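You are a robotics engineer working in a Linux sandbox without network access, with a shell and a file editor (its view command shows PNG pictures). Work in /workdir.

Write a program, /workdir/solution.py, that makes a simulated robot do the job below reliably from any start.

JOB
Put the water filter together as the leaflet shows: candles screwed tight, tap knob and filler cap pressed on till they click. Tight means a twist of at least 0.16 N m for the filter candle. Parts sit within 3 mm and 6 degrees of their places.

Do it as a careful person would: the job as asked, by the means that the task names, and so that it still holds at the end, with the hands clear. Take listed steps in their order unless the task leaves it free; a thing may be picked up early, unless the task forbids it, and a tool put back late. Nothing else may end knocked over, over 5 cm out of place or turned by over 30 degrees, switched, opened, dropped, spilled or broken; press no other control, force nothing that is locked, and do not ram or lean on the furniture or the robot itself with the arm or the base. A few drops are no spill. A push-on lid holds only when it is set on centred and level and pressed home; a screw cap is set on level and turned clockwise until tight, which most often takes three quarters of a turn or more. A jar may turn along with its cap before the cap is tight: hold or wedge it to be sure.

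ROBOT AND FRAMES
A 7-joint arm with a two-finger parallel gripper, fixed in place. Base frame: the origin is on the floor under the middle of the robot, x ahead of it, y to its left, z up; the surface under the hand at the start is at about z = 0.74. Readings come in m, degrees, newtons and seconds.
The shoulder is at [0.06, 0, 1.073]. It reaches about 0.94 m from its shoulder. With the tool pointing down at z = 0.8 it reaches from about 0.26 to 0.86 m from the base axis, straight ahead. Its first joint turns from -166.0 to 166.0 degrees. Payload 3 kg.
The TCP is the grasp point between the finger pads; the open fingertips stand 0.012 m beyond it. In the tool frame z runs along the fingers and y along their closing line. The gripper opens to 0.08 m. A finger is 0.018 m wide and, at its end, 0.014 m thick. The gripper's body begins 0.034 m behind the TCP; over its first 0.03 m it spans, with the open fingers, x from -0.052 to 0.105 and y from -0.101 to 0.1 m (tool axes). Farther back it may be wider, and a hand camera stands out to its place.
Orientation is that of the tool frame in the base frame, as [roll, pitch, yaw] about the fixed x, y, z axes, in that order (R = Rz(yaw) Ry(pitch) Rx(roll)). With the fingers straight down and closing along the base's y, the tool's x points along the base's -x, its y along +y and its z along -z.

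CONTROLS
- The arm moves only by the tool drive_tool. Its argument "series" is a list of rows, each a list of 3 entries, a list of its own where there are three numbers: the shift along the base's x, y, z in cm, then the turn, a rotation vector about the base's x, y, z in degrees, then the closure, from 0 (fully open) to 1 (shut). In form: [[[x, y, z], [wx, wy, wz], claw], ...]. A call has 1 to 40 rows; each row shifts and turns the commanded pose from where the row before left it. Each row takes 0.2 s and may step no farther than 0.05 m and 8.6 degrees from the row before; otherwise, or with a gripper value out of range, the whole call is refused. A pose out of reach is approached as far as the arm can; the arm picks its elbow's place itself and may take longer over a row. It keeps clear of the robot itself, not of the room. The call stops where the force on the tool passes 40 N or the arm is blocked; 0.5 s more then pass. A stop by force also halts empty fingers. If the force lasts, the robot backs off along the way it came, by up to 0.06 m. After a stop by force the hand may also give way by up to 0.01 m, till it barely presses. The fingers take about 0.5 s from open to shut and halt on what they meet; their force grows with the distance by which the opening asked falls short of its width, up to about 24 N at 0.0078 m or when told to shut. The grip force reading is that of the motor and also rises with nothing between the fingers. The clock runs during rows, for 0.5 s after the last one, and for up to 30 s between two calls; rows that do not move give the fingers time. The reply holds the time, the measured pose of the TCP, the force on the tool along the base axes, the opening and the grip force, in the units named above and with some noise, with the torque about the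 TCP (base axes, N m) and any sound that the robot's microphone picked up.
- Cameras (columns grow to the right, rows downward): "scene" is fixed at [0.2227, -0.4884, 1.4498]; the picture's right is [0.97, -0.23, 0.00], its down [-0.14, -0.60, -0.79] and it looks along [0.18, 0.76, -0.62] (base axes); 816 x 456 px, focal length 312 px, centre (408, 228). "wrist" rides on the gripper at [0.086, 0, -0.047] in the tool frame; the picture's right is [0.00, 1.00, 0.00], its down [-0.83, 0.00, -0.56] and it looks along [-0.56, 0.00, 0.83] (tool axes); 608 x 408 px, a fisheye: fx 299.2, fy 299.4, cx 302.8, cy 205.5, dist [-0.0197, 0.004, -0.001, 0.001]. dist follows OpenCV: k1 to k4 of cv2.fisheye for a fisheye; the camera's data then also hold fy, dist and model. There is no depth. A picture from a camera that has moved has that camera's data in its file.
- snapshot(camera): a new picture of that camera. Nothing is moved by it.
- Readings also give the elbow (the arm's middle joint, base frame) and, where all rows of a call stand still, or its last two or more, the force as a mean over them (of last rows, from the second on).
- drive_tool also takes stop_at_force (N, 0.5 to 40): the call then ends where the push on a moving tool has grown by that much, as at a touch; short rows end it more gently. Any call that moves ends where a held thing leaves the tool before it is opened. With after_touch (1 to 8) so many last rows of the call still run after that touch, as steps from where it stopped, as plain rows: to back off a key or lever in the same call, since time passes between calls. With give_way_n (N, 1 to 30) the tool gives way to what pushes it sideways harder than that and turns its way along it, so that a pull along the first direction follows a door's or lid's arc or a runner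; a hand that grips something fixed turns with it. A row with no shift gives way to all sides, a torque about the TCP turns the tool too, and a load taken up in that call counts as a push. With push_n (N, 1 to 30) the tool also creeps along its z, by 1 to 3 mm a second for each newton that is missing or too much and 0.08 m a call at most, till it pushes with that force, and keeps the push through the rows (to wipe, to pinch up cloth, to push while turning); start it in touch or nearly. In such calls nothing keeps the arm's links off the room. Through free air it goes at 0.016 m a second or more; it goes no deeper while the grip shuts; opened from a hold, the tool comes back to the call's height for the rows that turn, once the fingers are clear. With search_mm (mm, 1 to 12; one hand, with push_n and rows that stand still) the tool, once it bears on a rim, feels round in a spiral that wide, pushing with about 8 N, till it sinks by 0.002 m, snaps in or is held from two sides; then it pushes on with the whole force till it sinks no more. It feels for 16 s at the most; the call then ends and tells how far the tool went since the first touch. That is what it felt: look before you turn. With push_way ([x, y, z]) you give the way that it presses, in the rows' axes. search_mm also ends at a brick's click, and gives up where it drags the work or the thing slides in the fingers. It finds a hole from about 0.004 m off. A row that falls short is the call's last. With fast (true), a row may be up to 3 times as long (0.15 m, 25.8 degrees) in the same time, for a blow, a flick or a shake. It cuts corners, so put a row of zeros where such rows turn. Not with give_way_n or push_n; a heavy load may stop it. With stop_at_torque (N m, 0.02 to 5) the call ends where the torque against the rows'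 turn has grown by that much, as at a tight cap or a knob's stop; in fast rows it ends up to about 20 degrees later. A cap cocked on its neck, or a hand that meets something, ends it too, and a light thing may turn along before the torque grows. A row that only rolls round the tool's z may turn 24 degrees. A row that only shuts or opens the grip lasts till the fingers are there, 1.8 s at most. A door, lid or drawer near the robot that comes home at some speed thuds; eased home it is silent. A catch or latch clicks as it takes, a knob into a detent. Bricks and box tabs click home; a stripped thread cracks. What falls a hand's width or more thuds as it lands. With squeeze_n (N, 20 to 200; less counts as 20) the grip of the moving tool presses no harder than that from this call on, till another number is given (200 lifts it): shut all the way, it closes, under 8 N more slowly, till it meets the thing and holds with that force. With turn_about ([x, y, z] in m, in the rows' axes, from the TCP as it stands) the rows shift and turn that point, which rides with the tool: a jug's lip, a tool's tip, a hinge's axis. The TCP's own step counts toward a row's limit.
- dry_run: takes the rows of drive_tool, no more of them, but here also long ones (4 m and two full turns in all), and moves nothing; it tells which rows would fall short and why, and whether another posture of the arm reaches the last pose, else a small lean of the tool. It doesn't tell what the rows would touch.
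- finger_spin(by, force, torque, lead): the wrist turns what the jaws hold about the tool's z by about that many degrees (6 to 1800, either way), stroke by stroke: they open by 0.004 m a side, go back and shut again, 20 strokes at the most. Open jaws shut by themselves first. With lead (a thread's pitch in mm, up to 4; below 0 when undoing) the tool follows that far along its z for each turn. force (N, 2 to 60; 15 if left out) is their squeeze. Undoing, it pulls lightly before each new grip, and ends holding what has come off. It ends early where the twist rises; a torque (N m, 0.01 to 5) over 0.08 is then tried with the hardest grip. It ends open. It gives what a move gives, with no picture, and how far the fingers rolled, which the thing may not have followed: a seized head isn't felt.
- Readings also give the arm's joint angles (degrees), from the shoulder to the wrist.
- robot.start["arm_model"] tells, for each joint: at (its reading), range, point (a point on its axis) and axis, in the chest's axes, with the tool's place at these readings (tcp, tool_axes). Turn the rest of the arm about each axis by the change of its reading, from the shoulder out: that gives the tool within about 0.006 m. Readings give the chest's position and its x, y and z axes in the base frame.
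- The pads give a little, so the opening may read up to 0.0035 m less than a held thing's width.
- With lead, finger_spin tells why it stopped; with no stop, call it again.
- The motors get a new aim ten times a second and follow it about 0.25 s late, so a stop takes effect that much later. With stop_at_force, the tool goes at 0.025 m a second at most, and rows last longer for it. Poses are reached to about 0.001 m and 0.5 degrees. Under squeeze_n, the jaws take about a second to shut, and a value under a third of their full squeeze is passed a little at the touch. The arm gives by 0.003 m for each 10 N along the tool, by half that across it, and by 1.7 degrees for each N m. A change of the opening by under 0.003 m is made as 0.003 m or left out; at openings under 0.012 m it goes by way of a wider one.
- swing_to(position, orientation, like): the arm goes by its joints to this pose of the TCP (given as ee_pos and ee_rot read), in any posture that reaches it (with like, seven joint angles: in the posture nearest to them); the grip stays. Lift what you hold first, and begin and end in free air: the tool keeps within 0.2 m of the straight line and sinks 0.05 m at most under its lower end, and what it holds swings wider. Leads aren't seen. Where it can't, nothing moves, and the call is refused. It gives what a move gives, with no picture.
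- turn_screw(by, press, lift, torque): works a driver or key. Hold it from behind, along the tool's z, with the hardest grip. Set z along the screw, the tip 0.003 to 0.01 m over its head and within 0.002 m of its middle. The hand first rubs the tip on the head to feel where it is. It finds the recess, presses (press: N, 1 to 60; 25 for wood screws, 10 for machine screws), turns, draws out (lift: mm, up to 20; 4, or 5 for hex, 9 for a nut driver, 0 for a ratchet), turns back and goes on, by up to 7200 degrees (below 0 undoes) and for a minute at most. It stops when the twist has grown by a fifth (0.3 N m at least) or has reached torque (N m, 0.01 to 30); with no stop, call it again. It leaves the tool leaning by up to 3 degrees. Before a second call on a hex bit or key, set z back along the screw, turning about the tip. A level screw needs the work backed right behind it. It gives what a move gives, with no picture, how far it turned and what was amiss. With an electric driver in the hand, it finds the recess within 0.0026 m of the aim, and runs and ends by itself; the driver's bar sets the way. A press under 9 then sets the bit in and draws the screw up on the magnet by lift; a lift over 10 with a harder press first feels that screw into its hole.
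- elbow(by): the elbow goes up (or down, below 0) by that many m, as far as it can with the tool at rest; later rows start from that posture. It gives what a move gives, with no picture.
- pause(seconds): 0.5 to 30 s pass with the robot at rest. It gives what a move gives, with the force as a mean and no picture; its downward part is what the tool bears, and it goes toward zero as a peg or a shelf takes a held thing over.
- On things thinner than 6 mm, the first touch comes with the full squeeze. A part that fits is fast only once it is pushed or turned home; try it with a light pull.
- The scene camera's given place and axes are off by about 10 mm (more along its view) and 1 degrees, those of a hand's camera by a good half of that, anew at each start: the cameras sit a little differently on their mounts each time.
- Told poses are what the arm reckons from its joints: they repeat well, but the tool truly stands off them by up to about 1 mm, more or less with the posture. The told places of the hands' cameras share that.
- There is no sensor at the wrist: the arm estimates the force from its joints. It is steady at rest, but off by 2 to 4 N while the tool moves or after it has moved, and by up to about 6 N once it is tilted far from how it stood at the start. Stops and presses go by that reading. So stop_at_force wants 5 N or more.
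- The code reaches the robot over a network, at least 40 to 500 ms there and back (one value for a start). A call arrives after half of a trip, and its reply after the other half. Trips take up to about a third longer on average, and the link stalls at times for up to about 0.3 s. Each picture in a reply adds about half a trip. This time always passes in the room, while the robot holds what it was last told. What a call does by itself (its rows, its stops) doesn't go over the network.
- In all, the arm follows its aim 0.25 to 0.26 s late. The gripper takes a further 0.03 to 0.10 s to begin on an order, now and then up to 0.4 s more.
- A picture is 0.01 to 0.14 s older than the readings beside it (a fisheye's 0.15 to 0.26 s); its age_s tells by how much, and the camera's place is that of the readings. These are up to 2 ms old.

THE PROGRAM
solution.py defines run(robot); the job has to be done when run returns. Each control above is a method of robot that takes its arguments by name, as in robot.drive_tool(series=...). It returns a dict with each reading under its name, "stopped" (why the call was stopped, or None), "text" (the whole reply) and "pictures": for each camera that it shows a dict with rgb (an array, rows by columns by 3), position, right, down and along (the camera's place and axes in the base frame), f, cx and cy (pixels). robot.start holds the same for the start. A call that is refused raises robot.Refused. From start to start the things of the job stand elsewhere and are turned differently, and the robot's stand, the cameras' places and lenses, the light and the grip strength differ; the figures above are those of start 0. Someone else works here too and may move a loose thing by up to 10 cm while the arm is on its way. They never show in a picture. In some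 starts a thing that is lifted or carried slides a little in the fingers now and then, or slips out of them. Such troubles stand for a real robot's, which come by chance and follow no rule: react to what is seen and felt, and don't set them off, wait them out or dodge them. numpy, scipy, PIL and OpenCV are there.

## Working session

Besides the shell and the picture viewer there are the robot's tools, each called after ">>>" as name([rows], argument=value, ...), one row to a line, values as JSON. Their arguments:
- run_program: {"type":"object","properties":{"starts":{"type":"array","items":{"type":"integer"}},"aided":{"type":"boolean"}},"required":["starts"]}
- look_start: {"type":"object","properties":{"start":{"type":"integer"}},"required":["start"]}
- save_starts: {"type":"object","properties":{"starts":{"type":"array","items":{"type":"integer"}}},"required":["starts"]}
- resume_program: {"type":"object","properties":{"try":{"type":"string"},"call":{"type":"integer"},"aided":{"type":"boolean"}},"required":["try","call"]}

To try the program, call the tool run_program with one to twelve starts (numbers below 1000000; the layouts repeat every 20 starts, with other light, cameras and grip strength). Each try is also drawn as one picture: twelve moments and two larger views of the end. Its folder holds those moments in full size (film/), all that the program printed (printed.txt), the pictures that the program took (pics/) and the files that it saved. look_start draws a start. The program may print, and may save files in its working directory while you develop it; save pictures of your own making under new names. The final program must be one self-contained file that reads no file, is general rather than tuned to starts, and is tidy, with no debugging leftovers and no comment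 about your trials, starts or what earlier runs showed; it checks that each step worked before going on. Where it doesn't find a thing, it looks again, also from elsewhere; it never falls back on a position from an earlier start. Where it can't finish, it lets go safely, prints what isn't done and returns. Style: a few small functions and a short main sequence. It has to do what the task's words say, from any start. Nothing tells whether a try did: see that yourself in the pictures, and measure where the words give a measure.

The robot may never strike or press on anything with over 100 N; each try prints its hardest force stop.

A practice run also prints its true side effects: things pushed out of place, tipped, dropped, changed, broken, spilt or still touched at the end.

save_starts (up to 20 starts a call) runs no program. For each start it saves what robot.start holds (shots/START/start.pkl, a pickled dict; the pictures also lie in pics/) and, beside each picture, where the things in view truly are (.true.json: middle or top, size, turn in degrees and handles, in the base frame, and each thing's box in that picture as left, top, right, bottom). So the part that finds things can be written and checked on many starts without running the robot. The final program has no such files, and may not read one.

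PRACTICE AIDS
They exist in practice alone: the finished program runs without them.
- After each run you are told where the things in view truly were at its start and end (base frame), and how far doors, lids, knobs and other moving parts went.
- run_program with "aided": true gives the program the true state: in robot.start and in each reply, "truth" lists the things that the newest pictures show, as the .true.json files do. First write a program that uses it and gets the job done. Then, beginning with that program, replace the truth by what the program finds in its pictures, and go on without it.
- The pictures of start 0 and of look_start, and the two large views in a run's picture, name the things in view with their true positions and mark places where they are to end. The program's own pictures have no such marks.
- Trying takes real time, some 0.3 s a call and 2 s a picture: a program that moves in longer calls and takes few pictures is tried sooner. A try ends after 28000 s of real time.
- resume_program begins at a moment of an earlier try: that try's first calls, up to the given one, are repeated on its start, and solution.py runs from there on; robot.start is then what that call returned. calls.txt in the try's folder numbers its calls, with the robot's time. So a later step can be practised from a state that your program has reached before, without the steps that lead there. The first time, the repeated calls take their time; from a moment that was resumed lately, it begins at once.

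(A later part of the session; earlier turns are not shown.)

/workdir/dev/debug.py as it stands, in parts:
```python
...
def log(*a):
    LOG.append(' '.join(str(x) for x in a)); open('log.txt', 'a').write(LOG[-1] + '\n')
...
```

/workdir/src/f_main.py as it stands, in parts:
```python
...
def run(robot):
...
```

```bash
cd /workdir; cat > sm.sh <<'EOF'
#!/bin/bash
# sm.sh run... : the unusual events of tries
for r in "$@"; do for f in /workdir/runs/$r*; do echo "-- $(basename $f) $(grep -c '\. in \[' $f/log.txt) ins"
awk '/^#[0-9]+/{n=$1} /=== checkpoint/{k=$3} /MISHAP|\. gone|\. load [12]|passed|left the tool|blocked|FAILED|heard: (th|cr)/{print "k" k, n, $0}' $f/log.txt | sed "s/ T \[[^]]*\]//; s/drive_tool//; s/'stop_at_force'/saf/; s/ q \[[^]]*\]//; s/ rows [0-9]*//; s/  */ /g; s/\[ /[/g; s/ \]/]/g; s/ up \[[^]]*\]//; s/ yaw [-0-9.]*//" | cut -c1-${W:-130} | head -${N:-12}
done; done
EOF
chmod +x sm.sh; ./sm.sh 022; grep -h "seated" runs/022_start2[56]/log.txt | cut -c1-170; grep -n "40 N" runs/022_start21/log.txt | cut -c1-300
```

```text
-- 022_start21 15 ins
k0 #34 #34 {saf: 5} t87 p [0.4644, 0.4678, 0.7673] F [0.0, 3.1, -2.5] o1.9 stops so far: 1, the hardest at 40 N|stopped in row 4: 
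k7 #158 #158 {} t326 p [0.6625, 0.2721, 0.7567] F [0.0, 0.7, -1.5] o26.6 |stops so far: 1, the hardest at 40 N|stopped in row 3: t
k7 #160 #160 {} t328 p [0.6624, 0.2723, 0.7567] F [-0.2, 0.6, -1.5] o26.6 |stops so far: 1, the hardest at 40 N|stopped in row 3: 
k7 #162 #162 {} t331 p [0.6622, 0.2723, 0.7566] F [0.0, 0.5, -1.3] o29.6 |stops so far: 1, the hardest at 40 N|stopped in row 3: t
k7 #164 . MISHAP washer m0.00 S [316.2 -108.2 0.] H [0.6 -0.3 17.1] err [-0.7 0.8 -0.5] tilt 0
k8 #194 #194 {} t397 p [0.6264, 0.3282, 0.7557] F [-0.6, 0.7, 0.1] o29.6 |stops so far: 1, the hardest at 40 N|stopped in row 3: t
k8 #197 . MISHAP washer m0.00 S [251.1 -93.6 0.] H [-0.1 -0.3 16.3] err [-0.4 0.1 -0.5] tilt 0
k12 #284 . MISHAP cover m0.00 S [290.7 102.6 0.] H [15.3 0.2 45.4] err [-0.7 0.9 -0.4] tilt 0
-- 022_start22 8 ins
k7 #160 #160 {} t343 p [0.5947, 0.3022, 0.756] F [-0.5, 0.2, -0.8] o26.8 |stopped in row 3: the held thing left the tool; the comm
k8 #194 #194 {} t412 p [0.1645, 0.6456, 0.7564] F [-0.2, -1.0, -0.8] o26.6 |stopped in row 3: the held thing left the tool; the co
k8 #196 #196 {} t415 p [0.1646, 0.6455, 0.7566] F [-0.2, -1.1, -0.5] o26.6 |stopped in row 3: the held thing left the tool; the co
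k8 #198 #198 {} t418 p [0.1646, 0.6455, 0.7567] F [-0.1, -1.0, -0.6] o26.6 |stopped in row 3: the held thing left the tool; the co
k8 #200 . MISHAP washer m0.00 S [-299.5 -197. -0.] H [-0.1 0.8 17.] err [-1. -0.1 -0.3] tilt 0
k8 #214 #214 {} t455 p [0.164, 0.645, 0.7564] F [-0.1, -0.6, 0.0] o26.6 |stopped in row 3: the held thing left the tool; the comma
k8 #216 #216 {} t458 p [0.164, 0.645, 0.7567] F [0.5, -1.5, -0.5] o26.6 |stopped in row 2: the held thing left the tool; the comma
k8 #218 #218 {} t460 p [0.1639, 0.645, 0.7566] F [0.3, -1.6, -0.5] o26.6 |stopped in row 3: the held thing left the tool; the comm
k8 #220 . MISHAP washer m0.00 S [-299.4 -196.6 0.] H [0.1 -0.3 17.] err [-0.7 0.2 -0.3] tilt 0
k8 #232 #232 {} t492 p [0.1645, 0.6451, 0.7574] F [1.3, -0.7, -1.2] o26.6 |stopped in row 2: the held thing left the tool; the com
k8 #234 #234 {} t495 p [0.1646, 0.6451, 0.7574] F [1.3, -0.6, -1.2] o29.0 |stopped in row 3: the held thing left the tool; the com
k8 #236 #236 {} t497 p [0.1647, 0.6451, 0.7574] F [1.2, -0.7, -1.3] o26.5 |stopped in row 3: the held thing left the tool; the com
-- 022_start24 19 ins
-- 022_start25 8 ins
k1 #49 . load 2 4.7 px grid m0.62 S [0.4 -98.1 45.4] H [-8.8 0.4 28.6] err [-0.3 0.1 -0.8] tilt 5
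k1 #49 . load 12 26.1 px grid m0.91 S [0.9 -95.5 34.7] H [-9.7 -0. 39.6] err [3.9 3.8 -12.2] tilt 5
k1 #107 . MISHAP grid m0.00 S [-6.5 -94.7 8.6] H [23.2 -12.9 80.7] err [-1.3 6.9 -2.6] tilt 0
k1 #160 FAILED Traceback (most recent call last):
-- 022_start26 0 ins
k0 #25 . MISHAP dish m0.00 S [-51. -215.2 0.] H [-6.8 38.8 20.3] err [-32.2 25.8 -1.5] tilt 0
k0 #43 . MISHAP dish m0.00 S [-10.5 -211.4 -0.] H [-8. -37.4 20.6] err [0.1 -0.2 -1.5] tilt 0
k0 #66 #66 {} t168 p [0.413, 0.5211, 0.7965] F [-0.7, -1.3, 0.1] o0.0 stopped in row 17: the held thing left the tool; the command
k0 #67 . MISHAP dish m0.00 S [2.4 -96.4 39.5] H [-7.5 -38.5 20.7] err [1.6 -2. 31.] tilt 0
k0 #118 FAILED Traceback (most recent call last):
-- 022_start27 15 ins
k2 #62 . MISHAP tank m0.00 S [-296.3 -132.3 29.9] H [-0.5 -47.1 84.1] err [2.4 1.7 23.8] tilt 3
k4 #126 #126 {} t282 p [0.2527, 0.5254, 0.8433] F [1.6, 0.5, 0.3] o0.0 stopped in row 5: the held thing left the tool; the command
k4 #127 . MISHAP cartridge m0.00 S [-153.9 -219. 30.4] H [0.2 0.2 72.8] err [1.6 -4.5 31.] tilt 0
k4 #144 #144 {} t318 p [0.2514, 0.5299, 0.9986] F [0.8, -0.2, -0.3] o0.0 heard: thud|stopped in row 6: the held thing left the too
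k4 #145 . MISHAP cartridge m0.00 S [-157.1 -216.5 186.1] H [0.9 -0.4 72.3] err [36.7 11.7 186.8] tilt 0
k4 #169 . load 2 6.2 px cartridge m0.65 S [-0.3 1.3 102.2] H [-0.9 -0.1 69.7] err [1. 0.6 -0.2] tilt 0
   . seated [0.5 0.5 0.1] 0.8 dish m0.53 S [ -0.2 -96.6   7.1] up [ 0.8 -0.2] yaw 1.1 H [ 3.8 38.1 71. ] err [-0.2 -0.1 -0.6] tilt 0
   . seated [ 1.9 -4.3  1.1] 0.3 grid m0.68 S [ -1.6 -98.1  11.6] up [-0.   0.3] yaw -0.3 H [21.4 -0.1 77.8] err [-0.2  1.   0.4] tilt 0
   . seated [-3.1 -1.  -1.9] 0.5 grid m0.55 S [ -6.5 -94.7   8.6] up [0.2 0.5] yaw 0.0 H [ 23.2 -12.9  80.7] err [-1.3  6.9 -2.6] tilt 0
62:#34 drive_tool {'stop_at_force': 5} rows 8 t87 p [0.4644, 0.4678, 0.7673] F [0.0, 3.1, -2.5] T [-0.2, -0.06, -0.14] o1.9 q [ 58  39  -8 118  15  11  -6] stops so far: 1, the hardest at 40 N|stopped in row 4: the force on the tool passed its limit at 40 N (the readings are from after the stop); th
64:#35 drive_tool {} rows 3 t88 p [0.4645, 0.4679, 0.7671] F [0.1, 3.0, -2.5] T [-0.15, 0.04, -0.01] o14.8 q [ 58  39  -8 118  15  11  -6] |stops so far: 1, the hardest at 40 N
65:#36 drive_tool {} rows 7 t90 p [0.465, 0.4684, 0.8171] F [-0.8, 2.0, -3.0] T [-0.19, -0.36, -0.22] o14.8 q [ 60  32 -10 120  13  16  -5] |stops so far: 1, the hardest at 40 N
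68:#38 drive_tool {} rows 1 t91 p [0.4649, 0.4685, 0.817] F [-0.8, 2.1, -2.9] T [-0.18, -0.35, -0.24] o14.8 q [ 60  32 -10 120  13  16  -5] |stops so far: 1, the hardest at 40 N
70:#39 drive_tool {} rows 12 t94 p [0.4353, 0.3781, 0.8665] F [-0.3, 1.8, -1.0] T [-0.08, 0.24, -0.2] o79.4 q [ 52  15  -6 139  13  16 -23] |stops so far: 1, the hardest at 40 N
74:#41 drive_tool {'stop_at_force': 6} rows 26 t101 p [0.4369, 0.3761, 0.7654] F [-1.2, 2.5, -0.3] T [-0.19, -0.12, -0.08] o79.4 q [ 45  31   2 135  21   3 -31] |stops so far: 1, the hardest at 40 N
79:#43 drive_tool {} rows 3 t103 p [0.4369, 0.3761, 0.7653] F [-1.2, 2.5, -0.3] T [-0.19, -0.13, -0.06] o71.4 q [ 45  31   2 135  21   3 -31] |stops so far: 1, the hardest at 40 N
80:#44 drive_tool {} rows 6 t105 p [0.437, 0.3764, 0.7951] F [0.2, 1.1, -2.7] T [-0.13, 0.07, -0.26] o71.4 q [ 47  26   0 136  20   7 -30] |stops so far: 1, the hardest at 40 N
83:#46 drive_tool {} rows 17 t109 p [0.4372, 0.4961, 0.8133] F [0.8, 1.1, -0.9] T [-0.1, 0.09, -0.02] o71.4 q [ 63  33 -10 119   9  17   1] |stops so far: 1, the hardest at 40 N
87:#48 drive_tool {'stop_at_force': 6} rows 11 t112 p [0.4401, 0.4976, 0.788] F [0.0, 1.0, -0.5] T [0.08, -0.08, 0.15] o71.4 q [ 62  36  -8 118  10  14   1] |stops so far: 1, the hardest at 40 N
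88:#49 drive_tool {'stop_at_force': 6} rows 10 t115 p [0.44, 0.4973, 0.7882] F [-0.1, 1.0, -2.0] T [-0.11, -0.12, -0.07] o71.4 q [ 63  36  -9 117  10  15   2] |stops so far: 1, the hardest at 40 N
91:#51 drive_tool {'stop_at_force': 5} rows 9 t117 p [0.4397, 0.4976, 0.7761] F [-0.3, 1.5, -1.1] T [-0.1, -0.06, 0.01] o71.4 q [ 61  38  -7 117  10  13   1] stops so far: 1, the hardest at 40 N|stopped in row 6: FORCE
93:#52 drive_tool {} rows 3 t118 p [0.4397, 0.4976, 0.7761] F [-0.3, 1.4, -1.4] T [-0.06, -0.08, 0.0] o77.5 q [ 61  38  -7 117  10  13   1] |stops so far: 1, the hardest at 40 N
94:#53 drive_tool {} rows 7 t120 p [0.4397, 0.497, 0.8259] F [0.7, 1.0, -1.9] T [0.07, 0.13, -0.23] o77.5 q [ 62  31  -9 119   9  18   2] |stops so far: 1, the hardest at 40 N
97:#55 drive_tool {} rows 1 t121 p [0.4397, 0.497, 0.8258] F [0.8, 1.0, -1.9] T [0.07, 0.11, -0.22] o77.5 q [ 62  31  -9 119   9  18   2] |stops so far: 1, the hardest at 40 N
99:#56 drive_tool {} rows 21 t126 p [0.1861, 0.6869, 0.8982] F [-0.7, 3.3, -1.3] T [-0.05, -0.16, -0.17] o27.4 q [ 73  37   8  91  -7  52 -37] |stops so far: 1, the hardest at 40 N
103:#58 drive_tool {'stop_at_force': 6} rows 20 t132 p [0.1878, 0.6867, 0.8233] F [-1.4, 1.8, -0.3] T [0.02, -0.06, -0.02] o27.4 q [ 73  45   8  90  -8  46 -36] |stops so far: 1, the hardest at 40 N
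108:#60 drive_tool {} rows 3 t134 p [0.1878, 0.6867, 0.8234] F [-0.8, 1.6, -0.7] T [0.21, 0.01, -0.06] o3.0 q [ 73  45   8  90  -8  46 -36] |stops so far: 1, the hardest at 40 N
109:#61 drive_tool {} rows 6 t136 p [0.1876, 0.6869, 0.8533] F [0.4, -0.2, -4.0] T [-0.01, -0.01, 0.02] o3.0 q [ 74  42   7  91  -6  48 -37] |stops so far: 1, the hardest at 40 N
112:#63 drive_tool {} rows 19 t140 p [0.4815, 0.5414, 0.9424] F [-0.9, 2.8, -3.2] T [-0.32, 0.04, -0.17] o3.0 q [ 48  31   5  93  -4  55 -81] |stops so far: 1, the hardest at 40 N
116:#65 drive_tool {'stop_at_force': 6} rows 11 t144 p [0.4823, 0.5377, 0.9172] F [-0.4, 1.0, -3.5] T [-0.02, -0.06, -0.04] o3.0 q [ 47  33   5  95  -4  52 -81] |stops so far: 1, the hardest at 40 N
117:#66 drive_tool {'stop_at_force': 6} rows 10 t146 p [0.4827, 0.5394, 0.9171] F [-1.0, 2.6, -1.5] T [-0.38, -0.11, 0.12] o3.0 q [ 47  33   5  94  -4  52 -81] |stops so far: 1, the hardest at 40 N
118:#67 drive_tool {'stop_at_force': 6} rows 10 t149 p [0.482, 0.5389, 0.9176] F [-0.2, 0.5, -2.6] T [0.1, 0.12, 0.18] o3.0 q [ 47  33   6  94  -4  53 -81] |stops so far: 1, the hardest at 40 N
121:#69 drive_tool {'stop_at_force': 5} rows 9 t151 p [0.4823, 0.5384, 0.9076] F [-1.3, 1.0, -2.0] T [-0.22, -0.05, 0.02] o3.0 q [ 47  34   6  95  -4  51 -81] stops so far: 1, the hardest at 40 N|stopped in row 6: FORCE
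123:#70 drive_tool {} rows 3 t152 p [0.4823, 0.5384, 0.9076] F [-0.5, 0.6, 0.0] T [-0.02, -0.04, 0.02] o14.8 q [ 47  34   6  95  -4  51 -81] |stops so far: 1, the hardest at 40 N
124:#71 drive_tool {} rows 7 t154 p [0.4827, 0.5392, 0.9569] F [0.2, 0.8, -1.2] T [0.16, -0.08, -0.18] o14.8 q [ 46  30   6  93  -4  57 -81] |stops so far: 1, the hardest at 40 N
127:#73 drive_tool {} rows 1 t155 p [0.4828, 0.5392, 0.957] F [0.2, 0.8, -1.2] T [0.14, -0.07, -0.18] o14.8 q [ 46  30   6  93  -4  57 -81] |stops so far: 1, the hardest at 40 N
129:#74 drive_tool {} rows 37 t164 p [0.6479, 0.1693, 0.8433] F [-0.4, 0.6, -0.1] T [0.2, -0.15, 0.16] o44.8 q [ 45  33 -28 115  12  35  66] |stops so far: 1, the hardest at 40 N
130:#75 elbow {'by': 0.2}  t165 p [0.6479, 0.1697, 0.8434] F [-0.2, 1.3, -1.0] T [-0.07, -0.12, 0.04] o44.8 q [ 37  31 -20 115   4  34  71] out of reach, approached as far as the arm can: row 1|stops so far: 1, the hardest at 40 N
131:#76 drive_tool {} rows 3 t166 p [0.6479, 0.1694, 0.8435] F [-0.3, 1.1, -0.9] T [-0.05, -0.12, 0.04] o44.8 q [ 37  31 -20 115   4  34  71] |stops so far: 1, the hardest at 40 N
135:#78 drive_tool {'stop_at_force': 6} rows 22 t171 p [0.6496, 0.1675, 0.7588] F [-0.8, -0.1, 0.2] T [0.18, -0.2, 0.0] o44.8 q [ 34  41 -17 112   7  26  70] |stops so far: 1, the hardest at 40 N
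140:#80 drive_tool {} rows 3 t173 p [0.6496, 0.1675, 0.7587] F [-0.8, -0.2, 0.3] T [0.19, -0.2, -0.01] o25.1 q [ 34  41 -17 112   7  26  70] |stops so far: 1, the hardest at 40 N
141:#81 drive_tool {} rows 6 t175 p [0.6497, 0.1669, 0.7889] F [-0.5, 0.1, -1.9] T [0.03, -0.15, -0.14] o25.1 q [ 35  38 -18 114   6  28  70] |stops so far: 1, the hardest at 40 N
144:#83 drive_tool {} rows 26 t181 p [0.4461, 0.5035, 0.9167] F [0.8, 1.3, -0.6] T [-0.1, -0.18, -0.11] o25.1 q [ 44  22   8 115  -6  35   1] |stops so far: 1, the hardest at 40 N
148:#85 drive_tool {'stop_at_force': 6} rows 10 t184 p [0.4464, 0.5014, 0.8924] F [-0.5, 1.8, 0.0] T [-0.11, 0.06, 0.01] o25.1 q [ 44  25   8 115  -6  32   1] |stops so far: 1, the hardest at 40 N
149:#86 drive_tool {'stop_at_force': 6} rows 10 t186 p [0.4466, 0.5024, 0.8925] F [-0.8, 2.9, -0.4] T [-0.11, -0.1, 0.01] o25.1 q [ 44  25   9 115  -6  32   1] |stops so far: 1, the hardest at 40 N
150:#87 drive_tool {'stop_at_force': 6} rows 10 t189 p [0.4469, 0.5013, 0.8923] F [-0.4, 1.5, -0.5] T [-0.12, -0.01, 0.08] o25.1 q [ 44  25   9 115  -6  32   1] |stops so far: 1, the hardest at 40 N
151:#88 drive_tool {'stop_at_force': 6} rows 10 t191 p [0.4469, 0.5014, 0.8921] F [0.5, 3.0, -1.0] T [-0.28, 0.06, 0.0] o25.1 q [ 44  25   9 115  -6  32   1] |stops so far: 1, the hardest at 40 N
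152:#89 drive_tool {'stop_at_force': 6} rows 10 t194 p [0.4463, 0.5022, 0.8925] F [-0.6, 1.0, -1.8] T [0.11, -0.05, 0.11] o25.1 q [ 44  25   9 115  -6  32   2] |stops so far: 1, the hardest at 40 N
153:#90 drive_tool {'stop_at_force': 6} rows 10 t196 p [0.4462, 0.5024, 0.8921] F [0.2, 1.9, -1.7] T [0.05, -0.01, 0.03] o25.1 q [ 44  25   9 115  -6  32   1] |stops so far: 1, the hardest at 40 N
154:#91 drive_tool {'stop_at_force': 6} rows 10 t199 p [0.4465, 0.5022, 0.8924] F [-1.4, 2.1, -1.5] T [0.01, -0.05, 0.14] o25.1 q [ 44  25   9 115  -6  32   1] |stops so far: 1, the hardest at 40 N
157:#93 drive_tool {'stop_at_force': 5} rows 8 t202 p [0.4466, 0.5015, 0.8821] F [-1.0, 2.0, -0.2] T [-0.2, -0.08, 0.04] o25.1 q [ 44  26   8 115  -6  31   2] |stops so far: 1, the hardest at 40 N
159:#94 drive_tool {} rows 3 t203 p [0.4465, 0.5015, 0.8821] F [-1.1, 2.0, -0.2] T [-0.18, -0.1, 0.06] o31.2 q [ 44  26   8 115  -6  31   2] |stops so far: 1, the hardest at 40 N
160:#95 drive_tool {} rows 7 t205 p [0.4468, 0.5009, 0.9317] F [-0.4, 1.8, -1.9] T [-0.26, -0.06, -0.3] o31.2 q [ 43  21  10 115  -5  36   1] |stops so far: 1, the hardest at 40 N
163:#97 drive_tool {} rows 21 t210 p [0.4829, 0.5406, 0.9107] F [0.4, 2.2, -0.4] T [-0.02, 0.08, 0.07] o80.2 q [ 36  35  19  94 -14  52 -75] |stops so far: 1, the hardest at 40 N
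164:#98 drive_tool {'stop_at_force': 6} rows 8 t212 p [0.4828, 0.5381, 0.8969] F [-0.7, 2.0, -0.4] T [0.08, 0.05, 0.09] o80.2 q [ 36  36  19  95 -14  51 -75] |stops so far: 1, the hardest at 40 N
165:#99 drive_tool {'stop_at_force': 16} rows 9 t214 p [0.4825, 0.5377, 0.8923] F [-0.1, 2.4, 1.2] T [-0.26, -0.07, 0.03] o80.2 q [ 36  37  19  94 -14  51 -75] heard: snap|stops so far: 1, the hardest at 40 N|stopped in row 5: FORCE
166:#100 drive_tool {} rows 3 t215 p [0.4826, 0.5394, 0.8928] F [-1.2, 0.7, 1.9] T [-0.16, 0.1, -0.33] o80.2 q [ 36  37  19  95 -14  51 -75] |stops so far: 1, the hardest at 40 N
167:#101 drive_tool {} rows 13 t218 p [0.4834, 0.5394, 0.9417] F [0.0, 1.5, -0.8] T [-0.11, 0.03, -0.24] o80.2 q [ 35  33  20  94 -13  55 -76] |stops so far: 1, the hardest at 40 N
168:#102 drive_tool {} rows 1 t219 p [0.4833, 0.5394, 0.9416] F [0.0, 1.5, -0.8] T [-0.09, 0.03, -0.25] o80.2 q [ 35  33  20  94 -13  55 -76] |stops so far: 1, the hardest at 40 N
170:#103 drive_tool {} rows 15 t223 p [0.269, 0.5299, 0.8868] F [0.0, 1.3, 0.3] T [-0.04, -0.1, 0.07] o35.0 q [ 46  20  23 123 -14  38 -38] |stops so far: 1, the hardest at 40 N
174:#105 drive_tool {'stop_at_force': 6} rows 20 t228 p [0.2689, 0.5282, 0.8133] F [-0.7, 1.1, 0.4] T [0.01, -0.14, -0.19] o35.0 q [ 48  30  20 122 -19  31 -33] |stops so far: 1, the hardest at 40 N
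179:#107 drive_tool {} rows 3 t230 p [0.269, 0.5282, 0.8134] F [-0.3, 1.3, 0.4] T [0.01, -0.19, -0.19] o14.8 q [ 48  30  19 122 -19  31 -33] |stops so far: 1, the hardest at 40 N
180:#108 drive_tool {} rows 6 t231 p [0.2695, 0.5276, 0.8429] F [-0.5, 0.5, -2.6] T [0.11, -0.11, -0.15] o14.8 q [ 46  26  21 123 -16  34 -35] |stops so far: 1, the hardest at 40 N
183:#110 drive_tool {} rows 23 t237 p [0.5165, 0.5736, 0.937] F [-0.3, 1.5, -1.3] T [-0.22, -0.06, 0.11] o14.8 q [ 40  42  16  79 -13  61 -47] |stops so far: 1, the hardest at 40 N
187:#112 drive_tool {'stop_at_force': 6} rows 10 t240 p [0.5154, 0.5721, 0.9126] F [-0.4, 0.8, -0.1] T [-0.03, 0.0, -0.19] o14.8 q [ 40  43  16  80 -13  59 -47] |stops so far: 1, the hardest at 40 N
< truncated lines 102-197 >
...: 24, 'torque': 0.26, 'lead': 1.6}  t692 p [0.5151, 0.5719, 0.9973] F [1.1, 2.3, -0.9] T [-0.15, 0.07, -0.11] o36.1 q [ 31  40  29  75 -20  69 -76] |stops so far: 1, the hardest at 40 N|fingers rolled: 2.0|strokes: 2|stopped: the twist at the wrist rose to th
419:#256 drive_tool {} rows 3 t694 p [0.5151, 0.5719, 0.9973] F [1.0, 2.3, -0.9] T [-0.13, 0.07, -0.11] o42.2 q [ 31  40  29  75 -20  69 -76] |stops so far: 1, the hardest at 40 N
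420:#257 drive_tool {} rows 7 t696 p [0.5152, 0.5723, 1.047] F [-0.1, 0.7, -1.6] T [0.15, -0.1, -0.1] o42.2 q [ 32  39  30  70 -19  76 -77] |stops so far: 1, the hardest at 40 N
423:#259 drive_tool {} rows 1 t697 p [0.5153, 0.5723, 1.047] F [-0.1, 0.6, -1.6] T [0.16, -0.1, -0.1] o42.2 q [ 32  39  30  70 -19  76 -77] |stops so far: 1, the hardest at 40 N
425:#260 drive_tool {} rows 33 t704 p [0.7658, 0.3028, 0.8873] F [-2.4, 1.9, -0.8] T [0.02, -0.4, 0.02] o44.8 q [23 53  0 65  0 62 48] |stops so far: 1, the hardest at 40 N
429:#262 drive_tool {'stop_at_force': 6} rows 20 t709 p [0.7673, 0.3031, 0.8123] F [-0.4, 1.3, 1.0] T [-0.03, -0.07, 0.12] o44.8 q [23 60  0 63  0 57 48] |stops so far: 1, the hardest at 40 N
434:#264 drive_tool {} rows 3 t711 p [0.7673, 0.3032, 0.8123] F [-1.0, 1.0, 0.8] T [0.1, -0.1, 0.2] o22.8 q [23 60  0 63  0 57 48] |stops so far: 1, the hardest at 40 N
435:#265 drive_tool {} rows 6 t713 p [0.767, 0.3031, 0.8421] F [-0.1, 0.7, -2.3] T [0.07, -0.14, -0.25] o22.8 q [24 57  0 64  0 59 48] |stops so far: 1, the hardest at 40 N
438:#267 drive_tool {} rows 34 t720 p [0.5579, 0.5305, 1.0343] F [-0.1, 1.9, -1.8] T [0.04, -0.05, 0.01] o22.8 q [ 32  37  21  73 -13  72 -42] |stops so far: 1, the hardest at 40 N
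442:#269 drive_tool {'stop_at_force': 6} rows 10 t724 p [0.5601, 0.533, 1.0105] F [-0.6, 1.5, -1.2] T [0.0, -0.28, -0.04] o22.8 q [ 32  38  21  74 -14  70 -44] |stops so far: 1, the hardest at 40 N
443:#270 drive_tool {'stop_at_force': 6} rows 10 t726 p [0.5596, 0.5326, 1.0099] F [-0.1, 0.1, -1.0] T [0.11, -0.13, -0.02] o22.8 q [ 32  38  21  75 -14  70 -43] |stops so far: 1, the hardest at 40 N
446:#272 drive_tool {'stop_at_force': 5} rows 9 t728 p [0.5593, 0.5321, 1.0017] F [-2.2, 1.4, 0.1] T [0.1, -0.03, 0.0] o22.8 q [ 32  38  21  76 -14  68 -43] stops so far: 1, the hardest at 40 N|stopped in row 5: FORCE
448:#273 finger_spin {'by': 1440, 'force': 24, 'torque': 0.26, 'lead': 1.6}  t790 p [0.5576, 0.5309, 0.9981] F [1.2, 0.7, -0.1] T [-0.05, 0.2, 0.0] o35.7 q [ 48  37  -2  76   0  68 100] |stops so far: 1, the hardest at 40 N|fingers rolled: 1050.0|strokes: 7
449:#274 finger_spin {'by': 1440, 'force': 24, 'torque': 0.26, 'lead': 1.6}  t811 p [0.558, 0.5307, 0.9979] F [0.3, 2.3, -0.5] T [-0.32, 0.14, 0.01] o35.7 q [ 26  40  30  75 -21  70 -89] |stops so far: 1, the hardest at 40 N|fingers rolled: 32.0|strokes: 2|stopped: the twist at the wrist rose to the
450:#275 finger_spin {'by': 1440, 'force': 24, 'torque': 0.26, 'lead': 1.6}  t823 p [0.5582, 0.5304, 0.9982] F [1.0, 1.9, -1.1] T [-0.27, 0.0, -0.07] o35.7 q [ 26  40  29  75 -20  70 -86] |stops so far: 1, the hardest at 40 N|fingers rolled: 1.0|strokes: 2|stopped: the twist at the wrist rose to the
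451:#276 drive_tool {} rows 3 t824 p [0.5582, 0.5304, 0.9982] F [1.1, 1.8, -1.1] T [-0.25, -0.01, -0.08] o41.8 q [ 26  40  29  75 -20  70 -86] |stops so far: 1, the hardest at 40 N
452:#277 drive_tool {} rows 7 t826 p [0.5582, 0.5302, 1.0484] F [-0.5, 1.2, -0.5] T [-0.01, -0.02, -0.11] o41.8 q [ 27  38  30  71 -19  76 -87] |stops so far: 1, the hardest at 40 N
455:#279 drive_tool {} rows 1 t828 p [0.5583, 0.5302, 1.0483] F [-0.5, 1.2, -0.4] T [0.01, -0.01, -0.09] o41.8 q [ 27  38  30  71 -19  76 -87] |stops so far: 1, the hardest at 40 N
457:#280 drive_tool {} rows 26 t834 p [0.791, 0.4329, 0.8606] F [0.8, 2.4, -1.0] T [-0.23, 0.04, 0.07] o76.0 q [ 19  66  18  54  -2  42 -37] |stops so far: 1, the hardest at 40 N
461:#282 drive_tool {'stop_at_force': 6} rows 21 t840 p [0.7911, 0.4348, 0.7872] F [0.4, 3.5, 1.6] T [-0.25, 0.12, 0.01] o76.0 q [ 21  76  18  46  -3  40 -39] |stops so far: 1, the hardest at 40 N
462:#283 drive_tool {'stop_at_force': 6} rows 10 t842 p [0.791, 0.4346, 0.7872] F [0.8, 1.9, 2.3] T [-0.14, 0.02, 0.19] o76.0 q [ 20  76  18  47  -3  40 -39] |stops so far: 1, the hardest at 40 N
463:#284 drive_tool {'stop_at_force': 6} rows 10 t845 p [0.7915, 0.4347, 0.7872] F [-0.3, 2.2, -0.9] T [-0.26, -0.16, -0.1] o76.0 q [ 20  76  18  46  -3  40 -39] |stops so far: 1, the hardest at 40 N|stopped in row 10: FORCE
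465:#285 drive_tool {} rows 8 t847 p [0.791, 0.4344, 0.8621] F [-0.1, 1.7, -3.6] T [-0.14, -0.02, -0.11] o76.0 q [ 19  66  18  54  -2  42 -38] |stops so far: 1, the hardest at 40 N
466:#286 drive_tool {} rows 25 t853 p [0.734, 0.4229, 0.9295] F [0.3, 1.1, -0.3] T [-0.07, 0.01, -0.12] o79.8 q [34 60 -4 46  4 74 60] |stops so far: 1, the hardest at 40 N
468:#288 drive_tool {} rows 19 t857 p [0.7483, 0.3997, 0.9297] F [0.5, 1.3, -1.3] T [-0.02, 0.14, -0.11] o79.8 q [ 27  61   8  45  -7  75 -28] |stops so far: 1, the hardest at 40 N
470:#290 drive_tool {} rows 19 t862 p [0.7507, 0.3944, 0.9296] F [-0.9, 0.6, -1.1] T [0.07, 0.14, -0.03] o79.8 q [  21   62   19   44  -18   76 -116] |stops so far: 1, the hardest at 40 N
473:#292 drive_tool {} rows 24 t866 p [0.7538, 0.3979, 0.9289] F [0.3, -0.8, 0.0] T [0.15, 0.03, -0.04] o76.0 q [  24   72   18   25  -14   86 -108] out of reach, approached as far as the arm can: row 4 (row 4: the arm is stretched; short by 0.004 m and 3.0 degrees)|stops so far: 1, the hardest at 4
477:#294 drive_tool {'stop_at_force': 6} rows 36 t868 p [0.7536, 0.3987, 0.9233] F [-1.2, 1.3, -1.2] T [0.06, -0.36, 0.07] o76.0 q [  25   71   15   28  -11   84 -105] out of reach, approached as far as the arm can: row 3 (row 3: the arm is stretched; short by 0.006 m and 2.0 degrees)|stops so far: 
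478:#295 drive_tool {'stop_at_force': 6} rows 28 t874 p [0.7787, 0.424, 0.8264] F [0.5, 2.3, -1.6] T [-0.3, 0.02, 0.14] o76.0 q [ 24  70   8  48   8  51 -63] |stops so far: 1, the hardest at 40 N
479:#296 drive_tool {'stop_at_force': 6} rows 13 t877 p [0.7872, 0.4314, 0.7981] F [1.7, 1.7, -0.4] T [-0.13, 0.35, 0.08] o76.0 q [ 25  73   7  48  11  43 -51] |stops so far: 1, the hardest at 40 N
480:#297 drive_tool {'stop_at_force': 6} rows 7 t879 p [0.7902, 0.4338, 0.789] F [-1.0, 2.8, -0.1] T [-0.28, -0.16, 0.05] o76.0 q [ 26  75   6  46  12  42 -46] |stops so far: 1, the hardest at 40 N
481:#298 drive_tool {'stop_at_force': 6} rows 10 t882 p [0.7905, 0.4343, 0.7871] F [0.6, 3.2, 1.5] T [-0.25, 0.29, 0.05] o76.0 q [ 26  75   7  46  12  40 -45] |stops so far: 1, the hardest at 40 N
482:#299 drive_tool {'stop_at_force': 6} rows 10 t884 p [0.7912, 0.4344, 0.7873] F [-0.8, 0.8, 2.0] T [-0.18, 0.13, -0.08] o76.0 q [ 26  75   7  46  12  40 -44] |stops so far: 1, the hardest at 40 N
483:#300 drive_tool {'stop_at_force': 6} rows 10 t887 p [0.7914, 0.4345, 0.7873] F [-2.4, 1.1, 6.7] T [-0.32, -0.07, -0.03] o76.0 q [ 26  75   7  46  12  40 -44] |stops so far: 1, the hardest at 40 N
488:#302 drive_tool {} rows 3 t889 p [0.7909, 0.4345, 0.7874] F [2.1, 1.5, 3.7] T [0.11, 0.42, -0.16] o55.5 q [ 26  74   7  47  12  39 -44] |stops so far: 1, the hardest at 40 N
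489:#303 drive_tool {} rows 13 t892 p [0.6458, 0.3446, 0.8138] F [1.4, 3.1, -2.7] T [-0.08, 0.21, 0.05] o55.5 q [ 15  40  16 110  19  12 -55] |stops so far: 1, the hardest at 40 N
492:#305 drive_tool {} rows 40 t898 p [0.6056, 0.3731, 1.3426] F [0.2, 2.0, -1.9] T [-0.14, -0.07, -0.05] o55.5 q [ 22  39  17  22   9 114 -55] out of reach, approached as far as the arm can: row 23 (row 23: the arm is stretched; short by 0.006 m and 4.0 degrees)|stops so far: 1, the hardest at 40 N
493:#306 drive_tool {} rows 13 t899 p [0.594, 0.3801, 1.3408] F [1.3, 1.9, -2.4] T [-0.31, 0.11, -0.17] o55.5 q [ 22  37  20  26   7 113 -63] out of reach, approached as far as the arm can: row 2 (row 2: the arm is stretched; short by 0.004 m and 3.0 degrees)|stops so far: 1, the hardest at 40 N
497:#308 drive_tool {'stop_at_force': 6} rows 40 t908 p [0.5506, 0.4789, 1.1833] F [0.9, 2.2, -1.7] T [-0.16, 0.05, -0.04] o55.5 q [ 22  15  21  88  12  64 -50] stops so far: 1, the hardest at 40 N
498:#309 drive_tool {'stop_at_force': 6} rows 39 t916 p [0.5118, 0.5671, 1.0407] F [0.5, 1.7, -2.8] T [-0.14, -0.22, 0.02] o55.5 q [ 33  24  19 100   5  36 -29] |stops so far: 1, the hardest at 40 N
499:#310 drive_tool {'stop_at_force': 6} rows 10 t919 p [0.5124, 0.5671, 1.0387] F [-0.5, 1.5, -2.5] T [0.03, -0.2, 0.12] o55.5 q [ 33  24  19 100   4  36 -28] |stops so far: 1, the hardest at 40 N
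500:#311 drive_tool {'stop_at_force': 6} rows 10 t922 p [0.5121, 0.5671, 1.0383] F [1.9, 3.2, -1.8] T [-0.17, 0.26, 0.15] o55.5 q [ 33  24  19 100   5  36 -29] |stops so far: 1, the hardest at 40 N
501:#312 drive_tool {'stop_at_force': 6} rows 10 t924 p [0.5122, 0.5672, 1.0376] F [0.2, 2.6, -3.1] T [-0.36, -0.27, 0.08] o55.5 q [ 33  24  19 100   4  35 -29] |stops so far: 1, the hardest at 40 N
504:#314 drive_tool {'stop_at_force': 5} rows 8 t926 p [0.5125, 0.5672, 1.0282] F [0.3, 2.9, -1.1] T [-0.17, 0.17, 0.24] o55.5 q [ 33  25  19 100   4  35 -29] stops so far: 1, the hardest at 40 N|stopped in row 6: FORCE
506:#315 drive_tool {} rows 3 t928 p [0.5125, 0.5672, 1.0282] F [0.2, 2.8, -1.6] T [-0.2, 0.1, 0.15] o61.2 q [ 33  25  19 100   4  35 -29] |stops so far: 1, the hardest at 40 N
507:#316 drive_tool {} rows 7 t930 p [0.5124, 0.5674, 1.0786] F [0.5, 2.8, -2.7] T [-0.22, -0.07, -0.09] o61.2 q [ 33  22  20  97   4  41 -28] |stops so far: 1, the hardest at 40 N
510:#318 drive_tool {} rows 1 t931 p [0.5125, 0.5673, 1.0786] F [0.5, 2.7, -2.7] T [-0.2, -0.05, -0.1] o61.2 q [ 33  22  20  97   4  41 -28] |stops so far: 1, the hardest at 40 N
512:#319 drive_tool {} rows 22 t936 p [0.4836, 0.292, 0.8497] F [0.5, 0.9, 0.7] T [-0.09, -0.02, 0.07] o76.4 q [ 19  17  15 134  -9  30 -74] |stops so far: 1, the hardest at 40 N
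516:#321 drive_tool {'stop_at_force': 6} rows 21 t941 p [0.483, 0.292, 0.7748] F [-0.7, 0.6, -0.8] T [0.11, -0.15, 0.22] o76.4 q [ 22  28  11 132 -15  20 -70] |stops so far: 1, the hardest at 40 N
521:#323 drive_tool {} rows 3 t943 p [0.483, 0.292, 0.7747] F [-0.6, 0.6, -0.9] T [0.09, -0.14, 0.2] o55.9 q [ 22  28  11 132 -15  20 -70] |stops so far: 1, the hardest at 40 N
522:#324 drive_tool {} rows 6 t945 p [0.4832, 0.2921, 0.8044] F [-1.3, 2.4, -2.2] T [-0.01, -0.15, -0.25] o55.9 q [ 20  24  13 134 -13  24 -71] |stops so far: 1, the hardest at 40 N
525:#326 drive_tool {} rows 23 t950 p [0.5153, 0.5723, 1.0859] F [0.1, 0.2, -1.8] T [0.3, -0.08, 0.11] o55.9 q [ 37  38  23  64 -14  81 -37] |stops so far: 1, the hardest at 40 N
529:#328 drive_tool {'stop_at_force': 6} rows 10 t953 p [0.5142, 0.5736, 1.0616] F [-1.7, 2.2, -1.0] T [-0.01, -0.12, 0.13] o55.9 q [ 37  37  22  68 -14  77 -36] |stops so far: 1, the hardest at 40 N
530:#329 drive_tool {'stop_at_force': 6} rows 10 t956 p [0.5143, 0.5738, 1.061] F [-0.1, 1.8, -0.4] T [-0.07, -0.16, -0.05] o55.9 q [ 37  38  22  67 -14  78 -37] |stops so far: 1, the hardest at 40 N
531:#330 drive_tool {'stop_at_force': 6} rows 10 t958 p [0.5148, 0.5729, 1.0613] F [-0.7, 0.9, -1.1] T [-0.01, -0.12, 0.02] o55.9 q [ 37  37  22  68 -14  77 -36] |stops so far: 1, the hardest at 40 N
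534:#332 drive_tool {'stop_at_force': 5} rows 11 t961 p [0.5143, 0.5728, 1.0396] F [-0.8, 2.3, -0.4] T [-0.07, -0.06, 0.03] o55.9 q [ 36  38  22  71 -14  74 -36] stops so far: 1, the hardest at 40 N|stopped in row 8: FORCE
536:#333 drive_tool {} rows 3 t962 p [0.5143, 0.5728, 1.0396] F [-0.8, 2.4, -0.5] T [-0.05, -0.07, 0.05] o61.9 q [ 36  38  22  71 -14  74 -36] |stops so far: 1, the hardest at 40 N
537:#334 drive_tool {} rows 7 t964 p [0.5147, 0.5722, 1.0897] F [-0.8, 1.7, -1.7] T [-0.1, -0.15, -0.11] o61.9 q [ 37  37  22  64 -14  81 -37] |stops so far: 1, the hardest at 40 N
540:#336 drive_tool {} rows 1 t965 p [0.5147, 0.5722, 1.0897] F [-0.7, 1.7, -1.7] T [-0.11, -0.15, -0.09] o61.9 q [ 37  37  22  64 -14  81 -37] |stops so far: 1, the hardest at 40 N
542:#337 drive_tool {} rows 23 t971 p [0.5521, 0.2457, 0.8423] F [0.6, -0.1, -0.6] T [0.24, 0.11, -0.06] o41.0 q [ 14  22  12 127  -8  31 -42] |stops so far: 1, the hardest at 40 N
546:#339 drive_tool {'stop_at_force': 6} rows 20 t976 p [0.551, 0.2451, 0.7678] F [-0.4, 1.4, -1.4] T [-0.03, -0.08, -0.07] o41.0 q [ 16  32   9 125 -12  23 -40] |stops so far: 1, the hardest at 40 N
551:#341 drive_tool {} rows 3 t977 p [0.5511, 0.2451, 0.7682] F [-2.3, 0.7, 1.0] T [0.04, -0.13, -0.25] o19.8 q [ 17  32   9 125 -12  23 -40] |stops so far: 1, the hardest at 40 N
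552:#342 drive_tool {} rows 6 t979 p [0.5509, 0.2451, 0.7976] F [-0.1, 1.7, -0.8] T [-0.1, 0.03, -0.05] o19.8 q [ 15  28  10 126 -11  26 -41] |stops so far: 1, the hardest at 40 N
555:#344 drive_tool {} rows 24 t985 p [0.5148, 0.5704, 1.0902] F [-2.1, 0.5, -1.7] T [0.07, -0.35, -0.16] o19.8 q [ 35  36  25  66 -14  80 -36] |stops so far: 1, the hardest at 40 N
559:#346 drive_tool {'stop_at_force': 6} rows 10 t988 p [0.5147, 0.5715, 1.0675] F [1.6, 0.6, -0.9] T [0.19, 0.19, -0.02] o19.8 q [ 35  37  24  68 -15  77 -36] |stops so far: 1, the hardest at 40 N
560:#347 drive_tool {'stop_at_force': 6} rows 10 t990 p [0.5144, 0.5722, 1.0662] F [-0.2, 1.6, 0.2] T [-0.05, 0.13, 0.15] o19.8 q [ 35  37  24  68 -15  77 -36] |stops so far: 1, the hardest at 40 N
563:#349 drive_tool {'stop_at_force': 5} rows 9 t992 p [0.5144, 0.572, 1.0586] F [-0.2, -0.3, -0.1] T [0.16, -0.03, 0.0] o19.8 q [ 35  37  24  71 -15  75 -36] stops so far: 1, the hardest at 40 N|stopped in row 6: FORCE
565:#350 drive_tool {'stop_at_force': 16} rows 10 t994 p [0.5141, 0.5722, 1.0572] F [0.0, 0.4, 0.2] T [0.05, -0.12, 0.05] o19.8 q [ 35  37  24  71 -15  74 -36] heard: snap|stops so far: 1, the hardest at 40 N|stopped in row 6: FORCE
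566:#351 drive_tool {} rows 3 t995 p [0.5148, 0.5712, 1.0571] F [-0.3, 0.9, -0.8] T [0.09, -0.09, 0.07] o19.8 q [ 35  36  24  71 -15  74 -36] |stops so far: 1, the hardest at 40 N
567:#352 drive_tool {} rows 3 t996 p [0.5145, 0.57, 1.0573] F [-0.6, 1.3, -0.7] T [-0.05, 0.12, 0.03] o25.8 q [ 35  36  24  72 -15  74 -36] |stops so far: 1, the hardest at 40 N
568:#353 drive_tool {} rows 7 t998 p [0.5154, 0.5703, 1.107] F [-1.2, 1.8, -1.9] T [0.07, -0.1, -0.29] o25.8 q [ 36  36  24  64 -14  81 -37] |stops so far: 1, the hardest at 40 N
571:#355 drive_tool {} rows 1 t1000 p [0.5154, 0.5703, 1.107] F [-1.3, 1.8, -1.9] T [0.04, -0.11, -0.3] o25.8 q [ 36  36  24  64 -14  81 -37] |stops so far: 1, the hardest at 40 N
573:#356 drive_tool {} rows 7 t1002 p [0.5146, 0.5702, 1.1573] F [-0.7, 0.9, -2.5] T [0.02, -0.19, -0.2] o25.8 q [ 38  38  24  53 -15  90 -37] |stops so far: 1, the hardest at 40 N
574:#357 drive_tool {} rows 22 t1006 p [0.3829, 0.156, 1.1086] F [0.4, 0.2, -0.8] T [0.06, -0.07, -0.02] o25.8 q [ 13 -36  11 147   7  70  20] |stops so far: 1, the hardest at 40 N
```

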